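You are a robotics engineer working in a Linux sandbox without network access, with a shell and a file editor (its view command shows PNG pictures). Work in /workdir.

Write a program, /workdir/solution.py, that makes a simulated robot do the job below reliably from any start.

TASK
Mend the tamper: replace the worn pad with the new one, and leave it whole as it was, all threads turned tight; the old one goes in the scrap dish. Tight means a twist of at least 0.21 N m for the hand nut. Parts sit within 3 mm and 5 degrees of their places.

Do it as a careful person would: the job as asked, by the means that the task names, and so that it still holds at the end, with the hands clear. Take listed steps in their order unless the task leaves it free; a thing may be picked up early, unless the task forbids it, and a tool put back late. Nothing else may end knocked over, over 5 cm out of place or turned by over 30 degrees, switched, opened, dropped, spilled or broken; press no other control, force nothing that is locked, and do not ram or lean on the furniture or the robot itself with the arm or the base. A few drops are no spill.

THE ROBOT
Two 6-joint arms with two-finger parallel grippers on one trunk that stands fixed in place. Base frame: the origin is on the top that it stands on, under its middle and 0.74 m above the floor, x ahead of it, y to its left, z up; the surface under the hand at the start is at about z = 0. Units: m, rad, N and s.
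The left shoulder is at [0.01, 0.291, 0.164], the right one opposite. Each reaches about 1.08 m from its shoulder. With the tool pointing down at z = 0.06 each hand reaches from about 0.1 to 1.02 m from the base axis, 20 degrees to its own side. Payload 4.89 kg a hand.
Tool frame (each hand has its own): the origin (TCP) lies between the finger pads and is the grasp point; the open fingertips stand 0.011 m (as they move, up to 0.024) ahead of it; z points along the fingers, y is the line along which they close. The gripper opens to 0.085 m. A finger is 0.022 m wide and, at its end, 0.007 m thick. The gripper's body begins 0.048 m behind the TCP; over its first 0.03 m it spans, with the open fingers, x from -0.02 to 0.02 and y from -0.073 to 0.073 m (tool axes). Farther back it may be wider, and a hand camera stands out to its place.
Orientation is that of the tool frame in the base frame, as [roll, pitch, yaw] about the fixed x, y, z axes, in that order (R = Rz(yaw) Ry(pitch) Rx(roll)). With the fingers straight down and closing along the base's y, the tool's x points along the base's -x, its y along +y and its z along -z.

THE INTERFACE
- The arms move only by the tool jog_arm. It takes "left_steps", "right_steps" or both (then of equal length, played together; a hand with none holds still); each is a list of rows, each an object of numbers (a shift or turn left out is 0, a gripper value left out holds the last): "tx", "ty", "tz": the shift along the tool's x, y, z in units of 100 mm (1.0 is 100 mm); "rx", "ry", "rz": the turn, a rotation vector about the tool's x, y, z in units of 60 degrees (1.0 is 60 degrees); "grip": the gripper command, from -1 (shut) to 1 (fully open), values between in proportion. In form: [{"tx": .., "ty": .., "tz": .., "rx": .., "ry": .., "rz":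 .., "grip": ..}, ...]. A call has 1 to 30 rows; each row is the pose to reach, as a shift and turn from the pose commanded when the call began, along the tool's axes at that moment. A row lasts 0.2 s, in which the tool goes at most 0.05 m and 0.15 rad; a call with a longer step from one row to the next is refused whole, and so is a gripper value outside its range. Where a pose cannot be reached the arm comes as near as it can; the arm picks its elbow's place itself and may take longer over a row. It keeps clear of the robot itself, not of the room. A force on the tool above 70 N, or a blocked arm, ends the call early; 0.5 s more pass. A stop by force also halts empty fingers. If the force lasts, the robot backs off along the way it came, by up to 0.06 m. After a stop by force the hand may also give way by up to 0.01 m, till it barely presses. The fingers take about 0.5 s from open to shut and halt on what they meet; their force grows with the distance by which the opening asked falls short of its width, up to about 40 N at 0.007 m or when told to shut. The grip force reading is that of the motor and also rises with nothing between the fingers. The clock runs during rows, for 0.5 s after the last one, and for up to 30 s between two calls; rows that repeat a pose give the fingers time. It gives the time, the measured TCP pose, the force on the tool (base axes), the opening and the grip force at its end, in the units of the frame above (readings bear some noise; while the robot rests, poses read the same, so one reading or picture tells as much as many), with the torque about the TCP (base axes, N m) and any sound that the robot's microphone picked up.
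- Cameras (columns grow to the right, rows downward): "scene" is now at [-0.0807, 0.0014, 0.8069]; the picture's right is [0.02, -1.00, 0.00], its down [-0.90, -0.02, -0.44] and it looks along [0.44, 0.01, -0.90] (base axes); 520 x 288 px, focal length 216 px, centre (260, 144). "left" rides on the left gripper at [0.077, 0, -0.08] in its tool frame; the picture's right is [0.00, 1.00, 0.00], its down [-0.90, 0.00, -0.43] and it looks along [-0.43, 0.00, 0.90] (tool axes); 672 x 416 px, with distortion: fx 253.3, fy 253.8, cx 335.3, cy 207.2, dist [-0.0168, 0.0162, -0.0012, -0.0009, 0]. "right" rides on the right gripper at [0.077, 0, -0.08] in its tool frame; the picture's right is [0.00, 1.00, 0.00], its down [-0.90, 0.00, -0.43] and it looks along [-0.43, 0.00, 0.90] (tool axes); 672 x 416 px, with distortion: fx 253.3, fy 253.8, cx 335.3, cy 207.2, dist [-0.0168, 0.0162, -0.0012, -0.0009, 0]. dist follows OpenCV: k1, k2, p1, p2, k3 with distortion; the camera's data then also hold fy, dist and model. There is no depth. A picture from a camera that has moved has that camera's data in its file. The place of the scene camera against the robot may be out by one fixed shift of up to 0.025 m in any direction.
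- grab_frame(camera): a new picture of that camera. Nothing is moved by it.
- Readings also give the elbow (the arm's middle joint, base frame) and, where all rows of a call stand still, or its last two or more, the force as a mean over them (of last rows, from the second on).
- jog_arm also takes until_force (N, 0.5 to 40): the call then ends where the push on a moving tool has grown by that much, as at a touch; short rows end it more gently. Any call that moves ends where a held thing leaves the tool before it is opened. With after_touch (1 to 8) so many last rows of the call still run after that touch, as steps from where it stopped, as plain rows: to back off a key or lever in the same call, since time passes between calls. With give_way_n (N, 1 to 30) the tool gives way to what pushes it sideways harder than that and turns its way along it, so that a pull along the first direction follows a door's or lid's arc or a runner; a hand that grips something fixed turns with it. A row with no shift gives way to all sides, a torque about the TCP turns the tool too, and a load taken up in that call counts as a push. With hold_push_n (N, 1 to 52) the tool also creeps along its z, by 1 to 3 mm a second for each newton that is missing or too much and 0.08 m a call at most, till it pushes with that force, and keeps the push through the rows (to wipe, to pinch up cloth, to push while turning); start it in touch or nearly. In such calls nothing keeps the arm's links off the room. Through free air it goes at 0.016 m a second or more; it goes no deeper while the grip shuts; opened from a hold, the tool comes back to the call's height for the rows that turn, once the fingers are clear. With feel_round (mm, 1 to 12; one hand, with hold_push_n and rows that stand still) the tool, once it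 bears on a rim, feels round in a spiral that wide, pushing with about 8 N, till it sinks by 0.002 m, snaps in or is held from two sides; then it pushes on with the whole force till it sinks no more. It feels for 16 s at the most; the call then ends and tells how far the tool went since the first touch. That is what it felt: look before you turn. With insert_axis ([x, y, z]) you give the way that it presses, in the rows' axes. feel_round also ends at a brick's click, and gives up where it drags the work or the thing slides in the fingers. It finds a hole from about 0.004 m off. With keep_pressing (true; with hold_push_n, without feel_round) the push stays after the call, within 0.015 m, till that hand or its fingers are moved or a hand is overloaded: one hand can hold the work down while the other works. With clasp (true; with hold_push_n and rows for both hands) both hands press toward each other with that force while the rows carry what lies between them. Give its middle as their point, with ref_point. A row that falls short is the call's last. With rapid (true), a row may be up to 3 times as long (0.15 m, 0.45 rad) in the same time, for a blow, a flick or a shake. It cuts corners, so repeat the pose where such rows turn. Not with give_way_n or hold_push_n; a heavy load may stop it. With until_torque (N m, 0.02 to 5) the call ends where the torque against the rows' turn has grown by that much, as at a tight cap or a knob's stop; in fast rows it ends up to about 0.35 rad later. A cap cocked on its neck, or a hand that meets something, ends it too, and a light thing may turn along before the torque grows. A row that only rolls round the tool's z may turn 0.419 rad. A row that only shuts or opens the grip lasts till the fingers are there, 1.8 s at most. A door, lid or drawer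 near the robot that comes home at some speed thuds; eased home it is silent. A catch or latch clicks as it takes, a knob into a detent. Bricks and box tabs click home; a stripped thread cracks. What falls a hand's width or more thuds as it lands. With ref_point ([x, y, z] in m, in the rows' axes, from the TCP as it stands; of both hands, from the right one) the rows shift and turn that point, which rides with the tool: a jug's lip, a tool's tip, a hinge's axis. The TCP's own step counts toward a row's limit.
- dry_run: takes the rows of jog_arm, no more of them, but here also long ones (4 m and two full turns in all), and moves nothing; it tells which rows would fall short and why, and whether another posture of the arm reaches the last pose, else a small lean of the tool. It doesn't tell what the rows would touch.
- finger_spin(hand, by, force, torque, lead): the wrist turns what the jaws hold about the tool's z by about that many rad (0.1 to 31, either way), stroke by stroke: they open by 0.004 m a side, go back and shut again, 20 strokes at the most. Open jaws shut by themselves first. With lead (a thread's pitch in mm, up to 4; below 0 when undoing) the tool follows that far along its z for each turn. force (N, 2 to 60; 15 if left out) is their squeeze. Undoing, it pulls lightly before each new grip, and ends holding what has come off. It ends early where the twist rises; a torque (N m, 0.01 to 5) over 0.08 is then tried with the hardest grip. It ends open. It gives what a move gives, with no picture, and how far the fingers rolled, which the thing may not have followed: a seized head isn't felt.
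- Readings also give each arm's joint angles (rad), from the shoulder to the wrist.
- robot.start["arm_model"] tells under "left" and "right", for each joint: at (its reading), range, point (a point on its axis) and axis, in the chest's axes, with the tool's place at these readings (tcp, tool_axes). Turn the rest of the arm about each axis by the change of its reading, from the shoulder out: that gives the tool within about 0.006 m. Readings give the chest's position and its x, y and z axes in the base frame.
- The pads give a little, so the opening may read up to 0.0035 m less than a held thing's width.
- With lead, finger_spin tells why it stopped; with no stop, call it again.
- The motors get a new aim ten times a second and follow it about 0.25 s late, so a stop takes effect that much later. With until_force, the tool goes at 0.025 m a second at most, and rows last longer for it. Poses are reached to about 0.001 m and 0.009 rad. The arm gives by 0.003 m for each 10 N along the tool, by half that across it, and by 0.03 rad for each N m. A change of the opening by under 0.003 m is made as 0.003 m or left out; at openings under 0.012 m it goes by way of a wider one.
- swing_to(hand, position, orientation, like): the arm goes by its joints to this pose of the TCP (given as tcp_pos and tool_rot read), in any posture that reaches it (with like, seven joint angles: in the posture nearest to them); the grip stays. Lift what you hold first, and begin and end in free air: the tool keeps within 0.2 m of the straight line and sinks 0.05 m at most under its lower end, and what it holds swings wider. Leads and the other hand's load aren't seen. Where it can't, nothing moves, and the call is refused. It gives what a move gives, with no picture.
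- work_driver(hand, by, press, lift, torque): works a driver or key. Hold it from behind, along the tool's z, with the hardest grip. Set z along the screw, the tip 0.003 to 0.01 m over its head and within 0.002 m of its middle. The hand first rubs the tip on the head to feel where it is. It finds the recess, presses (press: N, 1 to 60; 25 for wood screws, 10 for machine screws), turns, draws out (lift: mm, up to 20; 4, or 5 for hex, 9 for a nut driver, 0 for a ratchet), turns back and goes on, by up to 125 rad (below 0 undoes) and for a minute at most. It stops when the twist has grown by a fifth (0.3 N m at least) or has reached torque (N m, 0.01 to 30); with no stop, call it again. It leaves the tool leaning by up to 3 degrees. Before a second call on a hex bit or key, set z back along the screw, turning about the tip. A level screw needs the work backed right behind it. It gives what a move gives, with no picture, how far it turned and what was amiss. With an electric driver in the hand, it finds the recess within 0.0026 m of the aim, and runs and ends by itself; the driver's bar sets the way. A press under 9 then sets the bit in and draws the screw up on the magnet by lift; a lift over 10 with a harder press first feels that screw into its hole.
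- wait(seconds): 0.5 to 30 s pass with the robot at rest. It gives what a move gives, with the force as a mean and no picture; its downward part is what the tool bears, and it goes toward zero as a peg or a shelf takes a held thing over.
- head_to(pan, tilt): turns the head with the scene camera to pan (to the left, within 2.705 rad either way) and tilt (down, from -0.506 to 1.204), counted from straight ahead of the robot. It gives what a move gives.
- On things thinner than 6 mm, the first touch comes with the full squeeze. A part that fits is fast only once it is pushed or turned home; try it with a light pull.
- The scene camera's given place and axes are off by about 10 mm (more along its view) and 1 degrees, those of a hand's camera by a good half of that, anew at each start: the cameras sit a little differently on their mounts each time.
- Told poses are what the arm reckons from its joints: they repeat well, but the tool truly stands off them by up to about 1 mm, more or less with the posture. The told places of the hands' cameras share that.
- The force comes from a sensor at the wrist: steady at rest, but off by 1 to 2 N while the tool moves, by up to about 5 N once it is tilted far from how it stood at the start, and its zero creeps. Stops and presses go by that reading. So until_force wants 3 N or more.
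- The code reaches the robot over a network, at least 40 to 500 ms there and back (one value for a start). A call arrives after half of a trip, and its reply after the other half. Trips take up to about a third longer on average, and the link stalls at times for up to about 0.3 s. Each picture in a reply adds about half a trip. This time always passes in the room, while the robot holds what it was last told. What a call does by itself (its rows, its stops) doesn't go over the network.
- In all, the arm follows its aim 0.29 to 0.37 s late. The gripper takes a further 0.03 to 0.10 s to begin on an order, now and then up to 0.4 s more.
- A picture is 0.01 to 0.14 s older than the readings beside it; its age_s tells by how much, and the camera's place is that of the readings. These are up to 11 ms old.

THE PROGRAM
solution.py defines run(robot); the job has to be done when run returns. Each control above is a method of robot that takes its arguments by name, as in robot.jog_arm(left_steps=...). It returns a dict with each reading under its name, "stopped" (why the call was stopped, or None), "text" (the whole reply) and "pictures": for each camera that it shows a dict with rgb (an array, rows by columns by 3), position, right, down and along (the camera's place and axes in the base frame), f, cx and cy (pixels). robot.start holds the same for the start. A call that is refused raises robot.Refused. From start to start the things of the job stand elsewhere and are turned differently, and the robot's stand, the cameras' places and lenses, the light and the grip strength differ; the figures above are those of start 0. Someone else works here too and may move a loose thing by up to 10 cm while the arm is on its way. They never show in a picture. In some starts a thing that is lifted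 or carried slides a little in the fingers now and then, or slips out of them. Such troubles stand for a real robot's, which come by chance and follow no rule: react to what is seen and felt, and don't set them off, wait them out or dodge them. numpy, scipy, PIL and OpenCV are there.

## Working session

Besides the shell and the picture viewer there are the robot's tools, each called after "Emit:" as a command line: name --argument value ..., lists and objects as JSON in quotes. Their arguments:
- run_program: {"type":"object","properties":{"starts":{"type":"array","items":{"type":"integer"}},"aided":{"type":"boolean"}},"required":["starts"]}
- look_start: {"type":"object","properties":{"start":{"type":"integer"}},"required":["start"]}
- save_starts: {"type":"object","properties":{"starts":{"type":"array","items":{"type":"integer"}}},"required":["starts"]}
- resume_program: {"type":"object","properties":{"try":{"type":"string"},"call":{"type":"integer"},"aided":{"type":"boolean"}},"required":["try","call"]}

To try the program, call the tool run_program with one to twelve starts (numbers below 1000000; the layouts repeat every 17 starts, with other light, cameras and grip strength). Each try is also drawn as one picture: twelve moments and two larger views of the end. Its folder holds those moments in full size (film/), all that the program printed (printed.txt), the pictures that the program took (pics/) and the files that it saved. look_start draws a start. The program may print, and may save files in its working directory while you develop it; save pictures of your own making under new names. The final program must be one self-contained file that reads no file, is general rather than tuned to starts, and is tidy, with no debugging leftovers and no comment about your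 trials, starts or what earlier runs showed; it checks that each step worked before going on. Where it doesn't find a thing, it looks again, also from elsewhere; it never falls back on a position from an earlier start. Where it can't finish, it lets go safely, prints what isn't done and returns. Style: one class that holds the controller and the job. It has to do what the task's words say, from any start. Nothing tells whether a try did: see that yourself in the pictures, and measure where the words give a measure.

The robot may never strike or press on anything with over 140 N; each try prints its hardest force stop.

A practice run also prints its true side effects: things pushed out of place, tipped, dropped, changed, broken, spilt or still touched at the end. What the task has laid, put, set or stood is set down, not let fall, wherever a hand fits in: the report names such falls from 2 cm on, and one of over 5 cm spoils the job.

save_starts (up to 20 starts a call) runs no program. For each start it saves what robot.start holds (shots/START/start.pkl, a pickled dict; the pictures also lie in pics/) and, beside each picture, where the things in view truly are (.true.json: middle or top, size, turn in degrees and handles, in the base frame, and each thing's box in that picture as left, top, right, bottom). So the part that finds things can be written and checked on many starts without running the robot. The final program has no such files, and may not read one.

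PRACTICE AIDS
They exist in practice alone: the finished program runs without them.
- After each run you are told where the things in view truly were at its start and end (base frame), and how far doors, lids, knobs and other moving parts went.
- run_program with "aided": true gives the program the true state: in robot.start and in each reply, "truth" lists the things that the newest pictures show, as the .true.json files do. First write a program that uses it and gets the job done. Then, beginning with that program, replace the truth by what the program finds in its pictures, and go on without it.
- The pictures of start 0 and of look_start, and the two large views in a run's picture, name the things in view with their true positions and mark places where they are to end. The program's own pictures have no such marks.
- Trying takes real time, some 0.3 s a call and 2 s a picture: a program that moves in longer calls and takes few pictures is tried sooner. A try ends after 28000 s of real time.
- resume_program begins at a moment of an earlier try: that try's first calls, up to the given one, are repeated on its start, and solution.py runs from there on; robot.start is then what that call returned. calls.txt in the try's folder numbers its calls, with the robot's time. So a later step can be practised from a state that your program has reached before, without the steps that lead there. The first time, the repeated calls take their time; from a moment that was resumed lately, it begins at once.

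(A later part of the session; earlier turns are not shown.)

```bash
cd /workdir; wc -l src/*.py dev/*.py
```

```text
   344 src/a_head.py
    78 src/b0_init.py
   179 src/b_vision.py
   167 src/c_plan.py
   104 src/d_move.py
   382 src/e_job.py
    72 dev/base.py
     7 dev/build.py
    12 dev/cal_cache.py
    48 dev/dims.py
     6 dev/ed.py
    27 dev/layouts.py
   209 dev/mock.py
    16 dev/mont.py
    19 dev/rv.py
    32 dev/t1.py
    22 dev/t10.py
    12 dev/t11.py
     9 dev/t12.py
    32 dev/t13.py
     9 dev/t14.py
    26 dev/t15.py
    21 dev/t2.py
    12 dev/t3.py
    22 dev/t4.py
    35 dev/t5.py
    20 dev/t6.py
    24 dev/t7.py
    14 dev/t8.py
    14 dev/t9.py
    56 dev/tail.py
    15 dev/tq.py
    41 dev/trace.py
    57 dev/vis0.py
    33 dev/vt.py
  2176 total
```

```bash
cd /workdir; cat src/a_head.py src/b0_init.py src/e_job.py
```

```text
"""Mend the tamper: take it apart, swap the worn pad for the new one, and build it up again.

Every thing is modelled by a few boxes and cylinders. The models are fitted to the outlines in the
hand cameras' pictures, and the arm's ways are planned round them. Poses are 4 x 4 matrices in the
base frame; units are m, rad, N and N m.
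"""
from functools import cache
from itertools import chain, islice, pairwise, product
from types import SimpleNamespace as Record

import cv2
import numpy as np
from numpy.linalg import inv, norm
from scipy.linalg import eigvalsh
from scipy.optimize import least_squares
from scipy.spatial.distance import cdist
from scipy.spatial.transform import Rotation

PI = np.pi
UP = np.array([0.0, 0.0, 1.0])
SIDE = {'left': 1, 'right': -1}
X, Y, Z, ROLL, PITCH, YAW = range(6)

# Mixes of red, green and blue in which a thing stands out from the grey table.
RED = np.array([0.5, -1.0, 0.5])
YELLOW = np.array([0.0, 1.0, -1.0])
BLUE = np.array([-0.6, 0.0, 0.6])
BROWN = np.array([0.8, 0.0, -0.8])
LIGHT = np.array([0.33, 0.33, 0.33])
PAPER = np.array([0.5, 0.5, -0.5])

# The table, seen from above, as cells.
CELL = 0.004
PLAN = np.stack(np.meshgrid(np.arange(-0.1, 0.86, CELL), np.arange(-0.6, 0.72, CELL), indexing='ij'), -1)

STUDS = (-0.135, 0.135)
SEATS = (-0.084, -0.028, 0.028, 0.084)
STUD_TOP = 0.118
DISH_FLOOR = 0.004
THREAD_LENGTH = 0.008
LEAD = 0.00125 / (2 * PI)  # how far a nut goes for each radian
SNUG, TIGHT = 0.22, 0.4

PINCH = 0.0127  # how far ahead of the TCP the fingers bear on a part
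PLAY = 0.018  # how much wider than a part the fingers open
SLIDE = 0.009  # how far a part may have slid down in the fingers
ROLL_LIMIT = 2.95
LEANS = (0.0, 0.3, 0.55, 0.8, -0.4, 1.15)
TURNS = np.arange(-6, 6) * PI / 6
LOOK_HEIGHT = 0.24
STATIONS = ((0.42, 0.2), (0.42, -0.2), (0.32, 0.0), (0.52, 0.4), (0.52, -0.4), (0.58, 0.0))
PERCHES = (0.006, 0.02, 0.04, 0.06, 0.08, 0.1)  # heights at which a fallen part is looked for
TRIES = 8


def frame(x=0.0, y=0.0, z=0.0, roll=0.0, pitch=0.0, yaw=0.0):
    pose = np.eye(4)
    pose[:3, :3] = Rotation.from_euler('xyz', [roll, pitch, yaw]).as_matrix()
    pose[:3, 3] = x, y, z
    return pose


def carry(pose, points):
    """Points given in a pose's own frame, in the frame that the pose (or each of many) is given in."""
    return points @ np.swapaxes(pose[..., :3, :3], -1, -2) + pose[..., None, :3, 3]


def tool_pose(x, y, z, heading, lean=0.0):
    """Fingers down, the camera toward heading; a lean lifts the camera's side."""
    return frame(x, y, z, PI, -lean, heading)


def raised(pose, by=0.0, to=-np.inf):
    return frame(z=max(by, to - pose[2, 3])) @ pose


def heading_of(pose):
    return np.arctan2(-pose[0, 1], pose[1, 1])


def box(length, width, bottom, top, colour=None, at=np.eye(4), filled=True):
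    """A box. With a colour, its outline is looked for; if it is not filled, it is only an outline."""
    half = np.array([length, width, top - bottom]) / 2
    return Record(pose=at @ frame(z=(bottom + top) / 2), half=half, round=False, colour=colour, filled=filled,
                  corners=half * list(product((-1, 1), repeat=3)))


def drum(diameter, bottom, top, colour=None, at=np.eye(4), filled=True):
    solid = box(diameter, diameter, bottom, top, colour, at, filled)
    solid.round = True
    solid.corners = solid.half * [(np.cos(a), np.sin(a), end) for a in np.arange(48) * PI / 24 for end in (-1, 1)]
    return solid


def holes(diameter, height, colour, places=(0.0,)):
    return [drum(diameter, height, height, -colour, frame(x), filled=False) for x in places]


def thing(name, solids, tilts=(0.0,), round=False, width=None, pinch=None, good_fit=0.43):
    """A model. It may lie at about any of its tilts; a part is gripped across its width at the height pinch."""
    return Record(name=name, solids=solids, tilts=tilts, round=round, width=width, pinch=pinch,
                  good_fit=good_fit, pose=None, home=None, on_tamper=None)


def plate_model():
    solids = [box(0.319, 0.0897, 0, 0.015, -LIGHT), box(0.2356, 0.0642, 0.015, 0.022, BLUE)]
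    for x in STUDS:
        solids += [drum(0.02, 0.015, 0.052, at=frame(x)), drum(0.009, 0.052, STUD_TOP, at=frame(x))]
    return thing('tamper', solids, good_fit=0.28)


def nut_model():
    solids = [drum(0.0297, 0.0067, 0.017, RED), drum(0.016, 0, 0.0067), *holes(0.0078, 0.017, RED)]
    return thing('hand nut', solids, (0.0, 0.77, PI / 2, PI), True, 0.03, 0.0133)


def spacer_model():
    solids = [drum(0.022, 0, 0.024, YELLOW), *holes(0.011, 0.024, LIGHT)]
    return thing('spacer', solids, (0.0, 0.6, PI / 2), True, 0.022, 0.015)


def pad_model(name, colour):
    solids = [drum(0.0435, 0.0186, 0.0187, colour, filled=False), drum(0.044, 0, 0.0187), drum(0.014, 0.0187, 0.061)]
    return thing(name, solids, (0.0, 0.4), True, 0.014, 0.042)


def top_bar_model():
    solids = [box(0.304, 0.03, 0.0139, 0.014, LIGHT, filled=False), box(0.304, 0.03, 0, 0.014),
              *holes(0.0104, 0.014, LIGHT, STUDS)]
    return thing('top bar', solids, width=0.03, pinch=0.0133)


def guide_bar_model():
    solids = [box(0.304, 0.03, 0, 0.012, YELLOW), *holes(0.0092, 0.012, YELLOW, STUDS),
              *holes(0.015, 0.012, YELLOW, SEATS)]
    return thing('guide bar', solids, width=0.03, pinch=0.0128)


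def dish_model():
    solids = [box(0.139, 0.1095, 0, 0.026, RED, filled=False), box(0.139, 0.1095, 0, DISH_FLOOR)]
    for side in (-1, 1):
        solids += [box(0.004, 0.1095, 0, 0.026, at=frame(x=side * 0.0675)),
                   box(0.139, 0.004, 0, 0.026, at=frame(y=side * 0.0528))]
    return thing('scrap dish', solids)


def leaflet_model():
    return thing('leaflet', [box(0.42, 0.002, 0, 0.305, PAPER, frame(y=-0.096, roll=-0.518)),
                             box(0.42, 0.002, 0, 0.268, at=frame(y=0.096, roll=0.152)),
                             box(0.42, 0.19, 0, 0.001)], good_fit=0.28)


def robot_model(shoulders):
    solids = [drum(0.11, 0, 0.12), box(0.2, 0.08, 0.05, 0.8, at=frame(-0.07))]
    for x, y, z in shoulders:
        solids += [drum(0.16, 0, 0.1, at=frame(x, y)), drum(0.13, 0.1, z + 0.08, at=frame(x, y))]
    return thing('robot', solids)


def upright(item):
    return item.pose[2, 2] > 0.95


def on_end(item):
    """Whether a thing is round and has its axis plumb, so that its heading does not matter."""
    return item.round and abs(item.pose[2, 2]) > 0.95


def askew(part):
    """Whether a part lies any other way than in its place on the tamper or upright on the table."""
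    return part.on_tamper is None and (part.pose[2, 3] > 0.001 or part.pose[2, 2] < 0.9999)


def lowest(item, pose):
    return min(carry(pose @ solid.pose, solid.corners)[:, 2].min() for solid in item.solids)


def resting(item, tilt, height=0.0):
    """The pose in which a thing, tilted so far, rests at this height above the origin."""
    tilted = frame(pitch=tilt)
    return frame(-(tilted @ item.solids[0].pose)[0, 3], z=height - lowest(item, tilted)) @ tilted


def distance(points, things):
    """How far each point is from the nearest of the things, 0.15 m at most; below 0 inside of one."""
    flat = points.reshape(-1, 3)
    low, high = flat.min(0), flat.max(0)
    nearest = np.full(len(flat), 0.15)
    for item in things:
        for solid in item.solids:
            pose = item.pose @ solid.pose
            middle = pose[:3, 3]
            if not solid.filled or norm(middle - middle.clip(low, high)) > norm(solid.half) + 0.15:
                continue
            x, y, z = np.abs(pose[:3, :3].T @ (flat - middle).T)
            if solid.round:
                out = np.array([np.hypot(x, y) - solid.half[0], z - solid.half[2]])
            else:
                out = np.array([x, y, z]) - solid.half[:, None]
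            nearest = np.minimum(nearest, norm(out.clip(0), axis=0) + out.max(0).clip(None, 0))
    return nearest.reshape(points.shape[:-1])


def hidden(points, eye, things):
    """Whether one of the things stands between each point and the eye."""
    result = np.zeros(len(points), bool)
    for item in things:
        for solid in item.solids:
            if not solid.filled:
                continue
            half = solid.half - 0.0004
            back = inv(item.pose @ solid.pose)
            start = carry(back, points)
            way = carry(back, eye[None]) - start + 1e-12
            enter, leave = np.sort([(-half - start) / way, (half - start) / way], 0)
            if solid.round:
                square = (way[:, :2] ** 2).sum(1)
                nearest = -(way * start)[:, :2].sum(1) / square
                chord = np.sqrt((nearest ** 2 - ((start[:, :2] ** 2).sum(1) - half[0] ** 2) / square).clip(0))
                enter[:, 0], leave[:, 0] = nearest - chord, nearest + chord
            result |= enter.max(1).clip(0) < leave.min(1).clip(None, 1)
    return result


def gripper_balls(gap):
    """The gripper with its camera as balls (x, y, z, radius) in the tool frame."""
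    tip = 0.024 - 0.013 * (gap / 0.085) ** 2.2
    balls = [(0, 0, z, 0.04) for z in (-0.095, -0.135, -0.175)] + [(0.078, 0, -0.1, 0.032), (0.05, 0, -0.125, 0.03)]
    for side in (-1, 1):
        balls += [(x, side * (gap / 2 + 0.004), tip - z, 0.0055)
                  for x in (-0.0065, 0, 0.0065) for z in np.arange(0.0045, 0.04, 0.007)]
        balls += [(0, side * (gap / 2 + 0.016), tip - 0.046, 0.017), (0, side * (gap / 3 + 0.026), tip - 0.068, 0.021),
                  (0, side * 0.036, -0.08, 0.024)]
    return np.array(balls)


def load_balls(part):
    """A part as balls (x, y, z, radius) in its own frame."""
    balls = []
    for solid in part.solids:
        radius = solid.half[1]
        ends = np.diag(solid.half - radius)[solid.half.argmax()]
        if solid.filled:
            for share in np.linspace(-1, 1, 1 + int(np.ceil(2 * norm(ends) / radius))):
                balls.append([*solid.pose[:3, 3] + share * ends, radius])
    return np.array(balls)


def plausible(item, pose, others):
    """Whether a thing can lie in a pose: outside of the others, and borne by one of them or by the table."""
    middle = carry(pose, item.solids[0].pose[None, :3, 3])
    balls = load_balls(item)
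    nearest = (distance(carry(pose, balls[:, :3]), others) - balls[:, 3]).min()
    return distance(middle, others)[0] > 0.004 and (abs(lowest(item, pose)) < 0.005 or nearest < 0.012)


def camera_of(view):
    return view.told @ view.mount


def project(view, points, remount=np.eye(4)):
    """The pixels at which a view shows points; remount is a trial change of the camera's seat."""
    local = carry(inv(camera_of(view) @ remount), points)
    depth = np.where(local[..., 2] > 0.005, local[..., 2], np.nan)
    x, y = local[..., 0] / depth, local[..., 1] / depth
    k1, k2, p1, p2, k3 = view.dist
    r2 = x * x + y * y
    radial = 1 + r2 * (k1 + r2 * (k2 + r2 * k3))
    bent = np.stack([x * radial + 2 * p1 * x * y + p2 * (r2 + 2 * x * x),
                     y * radial + 2 * p2 * x * y + p1 * (r2 + 2 * y * y)], -1)
    return bent * view.focal + view.centre


def colours_at(view, pixels):
    """The colours at a table of pixels; not a number outside of the picture."""
    where = np.nan_to_num(pixels, nan=-9).clip(-9, 9999).astype(np.float32)
    return cv2.remap(view.rgb, where, None, cv2.INTER_LINEAR, borderValue=(np.nan,) * 3)


def from_above(view, height):
    """The view as a plan of the table, true for all that lies at this height."""
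    return colours_at(view, project(view, np.dstack([PLAN, np.full(PLAN.shape[:2], height)])))


def walk_round(corners, flat, count):
    """Evenly spread points on the outline that corners have when they are seen at the places flat.

    Also gives, for each point, one just ahead of it.
    """
    hull = cv2.convexHull(flat.astype(np.float32), returnPoints=False).ravel()
    hull = np.append(hull, hull[0])
    run = np.append(0, norm(np.diff(np.arctan(flat[hull]), axis=0), axis=1).cumsum())
    count = count or int(np.clip(run[-1] / 0.008, 16, 160))
    stations = (np.arange(count) + 0.5) * run[-1] / count
    return [np.stack([np.interp(stations + lead, run, axis) for axis in corners[hull].T], -1)
            for lead in (0, run[-1] * 1e-4)]


def outward(points, ahead):
    step = ahead[:, :2] - points[:, :2]
    return step[:, ::-1] * (1, -1) / norm(step, axis=1, keepdims=True)


def find_edges(view, colour, pixels, normals, reach):
    """How far along each normal the colour falls off most steeply; not a number where it does not."""
    steps = np.arange(-reach - 1, reach + 1.01, 0.25)
    profile = colours_at(view, pixels[:, None] + steps[:, None] * normals[:, None]) @ colour
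    fall = np.nan_to_num(profile[:, :-6] - profile[:, 6:])
    fall = (fall[:, :-2] + fall[:, 1:-1] + fall[:, 2:]) / 3
    best = fall.argmax(1)
    inner = best.clip(1, fall.shape[1] - 2)
    before, peak, after = (fall[np.arange(len(fall)), inner + shift] for shift in (-1, 0, 1))
    offset = steps[inner + 4] + 0.125 * (before - after) / np.minimum(before - 2 * peak + after, -1e-9)
    return np.where((best == inner) & (peak > 0.06), offset, np.nan)


def likely_poses(things, view, turns):
    """Shifts and turns on the table that lay the things' outlines on colour steps in the view, best first."""
    plan_at = cache(lambda centimetres: from_above(view, centimetres / 100))
    score = np.zeros((len(turns), *PLAN.shape[:2]), np.float32)
    for item in things:
        for solid in item.solids:
            if solid.colour is None or solid.half[2] == 0:
                continue
            corners = carry(item.pose @ solid.pose, solid.corners)
            points, ahead = walk_round(corners, corners[:, :2], 12 if solid.round else 28)
            probes = points[:, None, :2] + outward(points, ahead)[:, None] * [[-0.005], [0.006]]
            for point, probe in zip(points, probes):
                low, high = corners[:, 2].min(), corners[:, 2].max()
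                if high - low > 0.1:
                    low = high = point[2]
                inside, foot, top = (plan_at(round(z * 100)) @ solid.colour.astype(np.float32)
                                     for z in ((low + high) / 2, low, high))
                outside = np.fmin(foot, top)
                for sheet, turn in zip(score, turns):
                    near, far = np.rint(-probe @ frame(yaw=turn)[:2, :2].T / CELL).astype(int)
                    sheet += np.fmax(np.roll(inside, near, (0, 1)) - np.roll(outside, far, (0, 1)), 0).clip(0, 0.2)
    best = cv2.GaussianBlur(score.max(0), (3, 3), 0.6)
    for _ in range(30):
        cell = np.unravel_index(best.argmax(), best.shape)
        best[norm(PLAN - PLAN[cell], axis=-1) < 0.03] = 0
        yield frame(*PLAN[cell], yaw=turns[score[:, cell[0], cell[1]].argmax()])




class Mender:
    """The controller and the job. A step that goes wrong raises RuntimeError and is tried again."""

    def __init__(self, robot):
        self.robot = robot
        self.reading = start = robot.start
        self.hand = 'left'  # the hand at work; the other one is parked
< truncated lines 354-468 >
...[raised(pose, to=LOOK_HEIGHT), pose])
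                                 for hand, pose in self.grip_options(part, target))
            if plan is None:
                self.find(base)
                continue
            grip = inv(part.pose) @ plan[1]
            self.set_gap(part.width + PLAY)
            if self.close_in(base, self.lifted(part, plan[1])) is not None:
                break
        else:
            part.on_tamper = None
            raise RuntimeError(f'no way to grip the {part.name}')
        pose = part.pose @ grip
        self.settle(self.lifted(part, pose))
        if self.rise(pose[2, 3] - self.height(), 0.01, until_force=8):
            part.on_tamper = None
            raise RuntimeError(f'the fingers met something on their way to the {part.name}')
        self.grasp = inv(grip)
        self.grasp[[X, Z], 3] += (inv(self.tool()) @ pose)[[X, Z], 3]

    def clasp(self, part):
        self.set_gap(0)
        if abs(self.read('finger_gap') - part.width) > 0.003:
            part.on_tamper = None
            raise RuntimeError(f'the fingers did not close on the {part.name}')

    def lift(self, part):
        """Take the gripped part straight up and off whatever it is on. One that sticks is left on the tamper."""
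        self.held, part.on_tamper = part, None
        if self.rise(self.lifted(part, self.tool())[2, 3] - self.height(), 0.01, until_force=15):
            self.lose()
            raise RuntimeError(f'the {part.name} sticks')

    def let_go(self, part):
        """Open the fingers and draw them up, clear of the part."""
        self.held = None
        self.set_gap(part.width + PLAY)
        self.rise(self.lifted(part, self.tool())[2, 3] - self.height())

    def lower(self, height):
        """Go straight down, gently, till the held part touches. Tells whether it did so above this tool height."""
        while self.height() > height + 0.002:
            way = max(height - self.height(), -0.055)
            if self.rise(way, 0.002, until_force=5):
                return True
            if way > -0.055:
                break
        return False

    def outlooks(self, part, pose, target):
        """Ways in from above to a tool pose that sets the part down, such that the camera sees the target."""
        high, near = raised(pose, to=LOOK_HEIGHT), self.lifted(part, pose)
        if target is None:
            return [[near, pose]]
        if part.round:
            return [[high, near, pose]]
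        return [[high @ frame(0.03, aside), raised(near, 0.03) @ frame(0.0, aside), near, pose]
                for aside in np.roll((0.1, -0.1), self.failures)]

    def carry_to(self, target):
        """Carry the held part to its place on the target, if any. Gives the tool poses above that place and in it."""
        part = self.held
        for _ in range(3):
            options = [(cost, self.hand, pose @ inv(self.grasp)) for cost, pose in self.places(part, target)]
            if target is self.tamper and part.name == 'hand nut':
                options = self.for_turning(options, 1)
            plan = self.approach((hand, way) for hand, pose in self.ranked(options, part.width + PLAY)
                                 for way in self.outlooks(part, pose, target))
            if plan is None:
                break
            change = np.eye(4) if target is None else self.close_in(target, plan[1])
            if change is not None:
                return change @ plan[-2:]
        raise RuntimeError(f'no way to set the {part.name} down')

    def lay_down(self, target=None):
        """Set the held part down in the dish or on the table."""
        part = self.held
        _, pose = self.carry_to(target)
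        self.lower(pose[2, 3] - 0.014)
        if self.height() > pose[2, 3] + 0.009:
            self.bare[norm(PLAN - part.pose[:2, 3], axis=2) < 0.03] = False
            raise RuntimeError(f'the {part.name} met something on its way down')
        part.pose = pose @ self.grasp
        self.let_go(part)

    def press_home(self, height):
        """Lower the held part till it bears with the tool at this height, feeling for the way where it catches.

        A part that bears a little early and has no way further down has slid in the fingers.
        """
        for _ in range(5):
            if not self.lower(height - 0.007):
                break
            caught = self.height()
            if caught < height + 0.0025:
                return
            self.jog([{}] * 3, hold_push_n=10, feel_round=4, insert_axis=list(map(float, -self.tool()[2, :3])))
            if self.height() > caught - 0.0015:
                if caught < height + SLIDE:
                    return
                break
        raise RuntimeError(f'the {self.held.name} does not go home')

    def put_on(self):
        """Put the held part in its place on the tamper; a nut is screwed on and tightened."""
        part = self.held
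        above, pose = self.carry_to(self.tamper)
        self.settle(above)
        if part.name == 'hand nut':
            self.screw_on(part, pose)
        else:
            self.press_home(pose[2, 3])
        self.seat(part, part.home)
        self.let_go(part)

    # Threads

    @staticmethod
    def threaded(part):
        return part.name == 'hand nut' and part.on_tamper is not None

    def wrist(self):
        return self.arm(self.hand, self.tool()[None]).roll[0]

    def holds_fast(self):
        """Whether the gripped nut stays down under a light pull."""
        before = self.height()
        self.rise(0.003)
        return self.height() < before + 0.001

    def regrip(self, nut, wrist):
        """Open the fingers, bring the wrist back to this roll and the tool to the nut's height, and grip again."""
        self.held = None
        self.set_gap(nut.width + 0.01)
        self.roll(wrist - self.wrist(), round(self.height() - nut.pose[2, 3] - nut.pinch - PINCH, 3))
        self.clasp(nut)

    def turn(self, angle, step=0.41, **guard):
        """Turn the gripped nut clockwise, following its thread. Tells whether the guard stopped it."""
        return self.roll(angle, angle * LEAD, step, **guard)

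    def unscrew(self, nut):
        """Undo the gripped nut, stroke by stroke, till it is off its thread."""
        first, stroke = self.wrist(), self.stroke(self.hand, self.tool(), -1)
        for _ in range(int(2 * THREAD_LENGTH / LEAD / stroke)):
            self.turn(-stroke)
            if not self.holds_fast():
                return
            self.seat(nut, raised(nut.home, min((nut.on_tamper - nut.home)[2, 3] + stroke * LEAD, THREAD_LENGTH)))
            self.regrip(nut, first)
        raise RuntimeError('the hand nut does not come off')

    def screw_on(self, nut, pose):
        """Start the held nut on its thread, run it down to where the tool has this pose, and tighten it."""
        first, stroke = self.wrist(), self.stroke(self.hand, pose, 1)
        for _ in range(3):
            self.press_home(pose[2, 3] + THREAD_LENGTH - 0.0007)
            self.turn(stroke)
            if self.holds_fast():
                break
            self.roll(-stroke, 0)
        else:
            raise RuntimeError('the hand nut does not catch its thread')
        left, snug = THREAD_LENGTH, False
        for _ in range(int(1.6 * THREAD_LENGTH / LEAD / stroke) + 3):
            left -= (self.wrist() - first) * LEAD
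            self.seat(nut, raised(nut.home, max(left, 0.0005)))
            self.regrip(nut, first)
            if snug and left < 0.002:
                return self.tighten(nut, first)
            snug = self.turn(stroke, 0.41 if left > (stroke + PI) * LEAD else 0.15, until_torque=SNUG)
        raise RuntimeError('the hand nut does not run down its thread')

    def tighten(self, nut, first):
        """Turn the snug nut slowly till the twist has stopped it twice; four times, if it has hardly turned."""
        stops = turned = 0
        for _ in range(10):
            stops += self.turn(1.1, 0.04, until_torque=TIGHT)
            turned += self.wrist() - first
            if stops >= (2 if turned > 0.35 else 4):
                return
            self.regrip(nut, first)
        raise RuntimeError('the hand nut does not get tight')

    # The job

    def calibrate(self, overview):
        """Find how the working hand's camera really sits, from views of the tamper from all sides.

        The camera's error turns with the hand, so the tamper is amid the places where it seems to be.
        """
        views = [overview]
        for along, height in ((0.0, 0.3), (0.06, 0.19), (-0.06, 0.19)):
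            x, y, _ = carry(self.tamper.pose, np.array([[along, 0, 0]]))[0]
            poses = [tool_pose(x, y, height, heading_of(self.tamper.pose) + turn) for turn in TURNS[::3]]
            while poses:
                pose = poses.pop(np.abs(self.arm(self.hand, np.array(poses)).roll - self.wrist()).argmin())
                if self.approach([(self.hand, [pose])]):
                    views.append(self.look())
        places = [self.tamper.pose[:2, 3] for view in views[1:5] if self.recognise(self.tamper, [view])]
        if len(views) < 6 or not places:
            raise RuntimeError(f'the {self.hand} camera does not get enough views of the tamper')
        self.put(self.tamper, frame(*np.median(places, 0), yaw=heading_of(self.tamper.pose)))
        for slack in (0.025, 0.012, 0.006):
            quality = self.refine(self.tamper, views, slack, calibrate=True)
        if quality < 0.55:
            raise RuntimeError(f'the {self.hand} camera could not be calibrated')
        self.calibrated.add(self.hand)
        for view in views:
            view.calibrated = True
        return views

    def survey(self):
        """Park the arms, calibrate both cameras and find the things of the job."""
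        self.calibrated.clear()
        overviews, views = [], []
        self.switch_to('right')
        self.switch_to('left')
        for hand, station in zip(SIDE, STATIONS):
            self.mount[hand] = np.eye(4)
            if not self.approach([(hand, [tool_pose(*station, 0.38, PI, 0.45)])]):
                raise RuntimeError(f'the {hand} hand cannot get over the table')
            overviews.append(self.look())
            if not self.calibrated:
                self.find(self.tamper, overviews)
                self.switch_to(hand)
            views += self.calibrate(overviews[-1])
            if self.leaflet.pose is None:
                self.find(self.leaflet, views)
        self.refine(self.leaflet, views, 0.01)
        for item in (self.dish, self.new_pad):
            self.find(item, overviews)
        self.map_table(overviews)
        for bar in (self.top_bar, self.guide_bar):
            for _, pose in self.spots(bar, bar.pose)[:1]:
                self.reserved[bar.name] = Record(solids=bar.solids, pose=pose)

    def worn_pad(self):
        """Tell the worn pad, which is brown, from the others."""
        for view in chain(self.lookouts(self.tamper), self.overviews(self.tamper)):
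            browns = []
            for pad in self.pads:
                points = carry(pad.pose, drum(0.03, 0, 0).corners + 0.0187 * UP)
                colours = colours_at(view, project(view, points)[None])[0][self.in_sight(view, points)]
                browns.append(np.median(colours @ (1, 0, -1) / colours.sum(1)) if len(colours) > 20 else 0)
            if sum(brown > 0.2 for brown in browns) == 1:
                worn = self.pads[np.argmax(browns)]
                worn.name, worn.solids[0].colour, worn.solids[1].colour = 'worn pad', None, BROWN
                return worn
        raise RuntimeError('the worn pad cannot be told from the others')

    def check_dish(self, pad):
        """Make sure that the dish is still round the pad that was just set down."""
        view = self.look()
        if self.refine(self.dish, [view]) < self.dish.good_fit:
            self.find(self.dish, [view])
        if (np.abs(inv(self.dish.pose) @ pad.pose)[:2, 3] > self.dish.solids[0].half[:2] - 0.02).any():
            raise RuntimeError('the worn pad is not in the dish')

    def bring(self, part, target):
        """Bring a part onto the tamper, into the dish or (with no target) onto the table."""
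        self.reach_for(part, target)
        crooked = askew(part)
        self.clasp(part)
        if self.threaded(part):
            self.unscrew(part)
        self.lift(part)
        if target is not self.tamper:
            self.lay_down(target)
        elif crooked:
            raise RuntimeError(f'the {part.name} has to be stood on the table first')
        else:
            self.put_on()
        if target is self.dish:
            self.check_dish(part)

    def recover(self):
        """Get clear of the work, and lay down what the hand still holds."""
        if self.held:
            self.lift(self.held)
            self.lay_down()
        else:
            self.set_gap(max(self.read('finger_gap'), 0.04))
            self.rise(max(0.17 - self.height(), 0), 0.01, until_force=30)

    def persist(self, step, *arguments):
        """Carry a step out, through any setbacks."""
        self.failures = 0
        for _ in range(TRIES):
            try:
                if self.setback:
                    self.recover()
                self.setback = None
                return step(*arguments)
            except (RuntimeError, self.robot.Refused) as setback:
                self.setback = setback
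                self.failures += 1
        raise RuntimeError(self.setback)

    def withdraw(self):
        """Set down what is still held, right where it is if need be, and take the hand out of the way."""
        try:
            self.persist(self.park)
        except RuntimeError:
            if self.held:
                self.lower(0.02)
                self.let_go(self.held)
                self.park()

    def mend(self):
        stack = [*self.nuts, self.top_bar, *self.spacers, self.guide_bar]
        todo = ['take the tamper apart', 'put the worn pad in the scrap dish', 'fit the new pad', 'build the tamper up']
        try:
            self.persist(self.survey)
            for part in stack:
                self.persist(self.bring, part, None)
            todo.pop(0)
            worn = self.persist(self.worn_pad)
            self.persist(self.bring, worn, self.dish)
            todo.pop(0)
            self.new_pad.home = worn.home
            self.persist(self.bring, self.new_pad, self.tamper)
            todo.pop(0)
            for part in reversed(stack):
                self.persist(self.bring, part, self.tamper)
            print('The tamper is mended.')
        except RuntimeError as reason:
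            print(f'Stopped: {reason}. Not done: {", ".join(todo)}.')
        try:
            self.withdraw()
        except (RuntimeError, self.robot.Refused) as reason:
            print(f'The hand could not be drawn back: {reason}.')


def run(robot):
    Mender(robot).mend()
```

```bash
cd /workdir; cat src/b0_init.py src/b_vision.py
```

```text
class Mender:
    """The controller and the job. A step that goes wrong raises RuntimeError and is tried again."""

    def __init__(self, robot):
        self.robot = robot
        self.reading = start = robot.start
        self.hand = 'left'  # the hand at work; the other one is parked
        self.held = None
        self.grasp = None  # the held part's pose in the tool frame
        self.view = None  # the newest one
        self.setback = None  # what went wrong last, till the hand has got clear of it
        self.failures = 0  # in the step at hand
        self.chance = np.random.default_rng(0)
        self.grey = {}
        self.mount = {hand: np.eye(4) for hand in SIDE}  # how each camera sits off its told place
        self.calibrated = set()
        self.camera_to_tool = {hand: inv(self.camera_pose(start['pictures'][hand])) @ self.tool(hand) for hand in SIDE}
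        self.shoulder = {hand: np.add(start['chest position'], start['arm_model'][hand]['point'][0]) for hand in SIDE}
        self.parking = {hand: tool_pose(0.5, 0.2 * side, 0.8, PI, -1.0) for hand, side in SIDE.items()}
        self.bare = None
        self.reserved = {}

        self.body = robot_model(self.shoulder.values())
        self.body.pose = np.eye(4)
        self.tamper, self.dish, self.leaflet = plate_model(), dish_model(), leaflet_model()
        self.new_pad = pad_model('new pad', LIGHT)
        self.pads = [self.mounted(pad_model('pad', LIGHT), x, 0.015) for x in SEATS]
        self.guide_bar = self.mounted(guide_bar_model(), 0, 0.052)
        self.spacers = [self.mounted(spacer_model(), x, 0.064) for x in STUDS]
        self.top_bar = self.mounted(top_bar_model(), 0, 0.088)
        self.nuts = [self.mounted(nut_model(), x, 0.102) for x in STUDS]
        self.parts = [self.new_pad, *self.pads, self.guide_bar, *self.spacers, self.top_bar, *self.nuts]

    # What is where

    @staticmethod
    def mounted(part, x, z):
        part.home = part.on_tamper = frame(x, 0, z)
        return part

    def known(self):
        return [item for item in (self.body, self.tamper, self.dish, self.leaflet, *self.parts) if item.pose is not None]

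    def put(self, item, pose):
        """Note where a thing is. The parts on the tamper go where the tamper goes."""
        item.pose = pose
        for part in self.parts:
            if part.on_tamper is not None:
                part.pose = None if self.tamper.pose is None else self.tamper.pose @ part.on_tamper

    def seat(self, part, on_tamper):
        part.on_tamper = on_tamper
        self.put(self.tamper, self.tamper.pose)

    def dropped_in(self, part):
        """Where on the tamper a part comes to rest that is let go above its place."""
        return raised(part.home, THREAD_LENGTH if part.name == 'hand nut' else 0)

    def lose(self):
        """Note that the held part has fallen: into its place if it was on its way in or out, else on the table."""
        part, self.held = self.held, None
        low = part.pose[2, 3] < STUD_TOP + 0.005
        part.pose = frame(*part.pose[:2, 3], yaw=heading_of(part.pose))
        if low and part.home is not None and norm((self.tamper.pose @ part.home - part.pose)[:2, 3]) < 0.005:
            self.seat(part, self.dropped_in(part))
        return RuntimeError(f'the {part.name} slipped out of the fingers')

    def hands(self):
        """The hands that may take over."""
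        return [self.hand] if self.held else list(SIDE)

    def read(self, name, hand=None):
        return self.reading[f'{hand or self.hand}_{name}']

    def tool(self, hand=None):
        return frame(*self.read('tcp_pos', hand), *self.read('tool_rot', hand))

    # Seeing

    def look(self):
        """A view from the working hand's camera, with its colours set against those of the table."""
        picture = self.robot.grab_frame(camera=self.hand)['pictures'][self.hand]
        rgb = np.asarray(picture['rgb'], np.float32)
        if self.hand not in self.grey:
            level = rgb.mean(2)
            self.grey[self.hand] = np.median(rgb[(level > 40) & (level < 200) & (np.ptp(rgb, axis=2) < 0.3 * level)], 0)
        told = self.camera_pose(picture)
        self.view = Record(rgb=rgb / self.grey[self.hand], told=told, tool=told @ self.camera_to_tool[self.hand],
                           mount=self.mount[self.hand], calibrated=self.hand in self.calibrated,
                           gap=self.read('finger_gap'), focal=(picture['f'], picture.get('fy', picture['f'])),
                           centre=(picture['cx'], picture['cy']), dist=picture.get('dist', np.zeros(5)))
        if self.held:
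            self.held.pose = self.view.tool @ self.grasp
        return self.view

    @staticmethod
    def camera_pose(picture):
        pose = frame(*picture['position'])
        axes = np.array([picture['right'], picture['down'], picture['along']]).T
        pose[:3, :3] = Rotation.from_matrix(axes).as_matrix()
        return pose

    def in_sight(self, view, points):
        """Which of the points lie in the picture, hidden neither by the gripper nor by a known thing."""
        pixels = project(view, points)
        seen = ((pixels > 4) & (pixels < np.array(view.rgb.shape[1::-1]) - 5)).all(1)
        eye = camera_of(view)[:3, 3]
        rays = (points - eye) / norm(points - eye, axis=1, keepdims=True)
        balls = gripper_balls(view.gap)
        balls = balls[balls[:, 0] < 0.04]
        offsets = carry(view.tool, balls[:, :3]) - eye
        along = (rays @ offsets.T).clip(0, norm(points - eye, axis=1, keepdims=True))
        seen &= (norm(offsets - along[..., None] * rays[:, None], axis=2) > balls[:, 3] + 0.001).all(1)
        things = [Record(solids=item.solids, pose=view.tool @ inv(self.view.tool) @ item.pose)
                  if item is self.held else item for item in self.known()]
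        return seen & ~hidden(points, eye, things)

    def trace(self, things, view, reach):
        """The things' outline points in sight: place, pixel and normal of the edge found within reach, direction."""
        traced = [np.zeros((0, 10))]
        for item in things:
            for solid in item.solids:
                corners = carry(item.pose @ solid.pose, solid.corners)
                local = carry(inv(camera_of(view)), corners)
                if solid.colour is None or local[:, 2].min() < 0.01:
                    continue
                points, ahead = walk_round(corners, local[:, :2] / local[:, 2:], None)
                pixels = project(view, points)
                normals = outward(pixels, project(view, ahead))
                span = np.ceil(np.clip(reach * view.focal[0] / local[:, 2].mean(), 2, 30))
                offsets = find_edges(view, solid.colour, pixels, normals, span)
                directions = (ahead - points) / norm(ahead - points, axis=1, keepdims=True)
                traced.append(np.hstack([points, pixels + offsets[:, None] * normals, normals, directions]))
        traced = np.vstack(traced)
        return traced[self.in_sight(view, traced[:, :3])]

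    def fit(self, things, views, slack, free, calibrate):
        """Move the things as one, in the ways that are free, till their outlines meet the views' edges.

        With calibrate, the camera's seat on the hand is fitted too. Gives the share of the outlines that was met.
        """
        free = [*free, *range(6, 12)] if calibrate else free
        scale = np.array([1, 1, 1, 20, 20, 20, 1, 1, 1, 2, 2, 2])[free] * 0.01

        def changes(values):
            full = np.zeros(12)
            full[free] = values * scale
            return axes @ frame(*full[:6]) @ inv(axes), frame(*full[6:])

        def misses(values):
            move, remount = changes(values)
            return np.concatenate([((project(view, carry(move, t[:, :3]), remount) - t[:, 3:5]) * t[:, 5:7]).sum(1)
                                   for view, t in zip(views, traces)] + [values])

        for reach in slack * np.array([1, 0.6, 0.3, 0.1, 0]):
            axes = frame(*(things[0].pose @ things[0].solids[0].pose)[:3, 3], yaw=heading_of(things[0].pose))
            traces = [t[np.isfinite(t[:, 3])] for t in (self.trace(things, view, reach) for view in views)]
            solution = least_squares(misses, np.zeros(len(free)), loss='cauchy', f_scale=0.5 + 150 * reach, max_nfev=12)
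            move, remount = changes(solution.x)
            self.put(things[0], move @ things[0].pose)
            views[0].mount[:] = views[0].mount @ remount
        return self.agreement(things, views)

    def agreement(self, things, views, unseen=0.0):
        """The share of the things' outlines in sight that lies on edges, in the direction where that is least.

        Where next to nothing is in sight, it comes to the value unseen.
        """
        in_sight, met = 2 * np.eye(2), 2 * np.eye(2) * unseen
        for view in views:
            t = self.trace(things, view, 0)
            on_edge = norm(project(view, t[:, :3]) - t[:, 3:5], axis=1) < 1.1
            in_sight += t[:, 7:9].T @ t[:, 7:9]
            met += t[on_edge, 7:9].T @ t[on_edge, 7:9]
        return eigvalsh(met, in_sight)[0]

    def with_nuts(self, item):
        return [item] + [nut for nut in self.nuts if item is self.tamper and nut.on_tamper is not None]

    def refine(self, item, views, slack=0.006, calibrate=False, perched=False):
        """Fit a thing; it keeps its pose unless the views bear out the new one. If perched, its height is open."""
        before = item.pose
        free = [X, Y, Z] if perched else [X, Y]
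        if not on_end(item):
            free += [PITCH, YAW] if perched else [YAW]
        quality = self.fit(self.with_nuts(item), views, slack, free, calibrate)
        if quality < item.good_fit and not calibrate:
            self.put(item, before)
        return quality

    def guesses(self, item, views, heights, others):
        """Put a thing, by turns, in the poses at these heights that the views make likely and the others leave open."""
        middle = -PI / 2 if item.pose is None else heading_of(item.pose)
        for height, tilt, view in product(heights, item.tilts, views):
            rest = resting(item, tilt, height)
            self.put(item, rest)
            turns = [0.0] if on_end(item) else TURNS if item.round else middle + np.arange(-30, 30) * PI / 60
            poses = [place @ rest for place in likely_poses(self.with_nuts(item), view, turns)]
            for pose in islice((pose for pose in poses if plausible(item, pose, others)), 15 if item.round else 5):
                self.put(item, pose)
                yield height

    def recognise(self, item, views):
        """Search views for a thing: on the table, then (a part, in two views) on other things. Tells if it is there."""
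        last, mount = item.pose, views[0].mount.copy()
        others = [other for other in self.known() if other is not item and (item.width or other.on_tamper is None)]
        for heights in ([0.0], PERCHES if item.width and len(views) > 1 else []):
            best, found = item.good_fit + 0.25, None
            for height in self.guesses(item, views, heights, others):
                quality = self.refine(item, views, 0.012, not views[0].calibrated, height > 0) + 0.1 * upright(item)
                views[0].mount[:] = mount
                if quality > best and plausible(item, item.pose, others):
                    best, found = quality, item.pose
            self.put(item, last if found is None else found)
            if found is not None:
                return True
        return False

    def look_from(self, poses):
        """The view from the handiest of these tool poses, each with its cost; none if the arms get to none."""
        options = [(cost, hand, pose) for cost, pose in poses for hand in self.hands()]
        if self.approach((hand, [pose]) for hand, pose in self.ranked(options, self.read('finger_gap'))):
            yield self.look()

    def lookouts(self, item):
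        """Go to either side of where a thing was last, and give the view from each."""
        for x, y, _ in [] if item.pose is None else carry(item.pose, np.array([[0, 0.08, 0], [0, -0.08, 0]])):
            yield from self.look_from((lean, tool_pose(x, y, 0.26, turn, lean)) for turn in TURNS for lean in (0, 0.45))

    def overviews(self, item):
        """Go from one high station to the next, the nearest to the thing first, and give the view from each."""
        near = STATIONS[0] if item.pose is None else item.pose[:2, 3]
        for x, y in sorted(STATIONS, key=lambda station: norm(np.subtract(station, near))):
            yield from self.look_from([(0, tool_pose(x, y, 0.38, PI, 0.45))])

    def find(self, item, views=()):
        """Find a thing anew: in one of the views at hand, else in fresh ones from near by and from high up.

        A part that is nowhere else may have dropped into its place on the tamper; the fingers will tell.
        """
        fresh = pairwise(chain(self.lookouts(item), self.overviews(item)))
        if any(self.recognise(item, group) for group in chain(zip(views), fresh)):
            return
        if item.home is None:
            raise RuntimeError(f'the {item.name} is nowhere to be seen')
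        self.seat(item, self.dropped_in(item))

    def map_table(self, views):
        """Mark the cells where some view shows the bare table."""
        bare = np.zeros(PLAN.shape[:2], np.uint8)
        for view in views:
            plan = cv2.blur(np.nan_to_num(from_above(view, 0)), (2, 2))
            level = plan.mean(2)
            bare |= (level > 0.45) & (level < 1.8) & (np.ptp(plan, axis=2) < 0.13 * level)
        self.bare = cv2.erode(cv2.medianBlur(bare, 5), np.ones((7, 7))).astype(bool)
```

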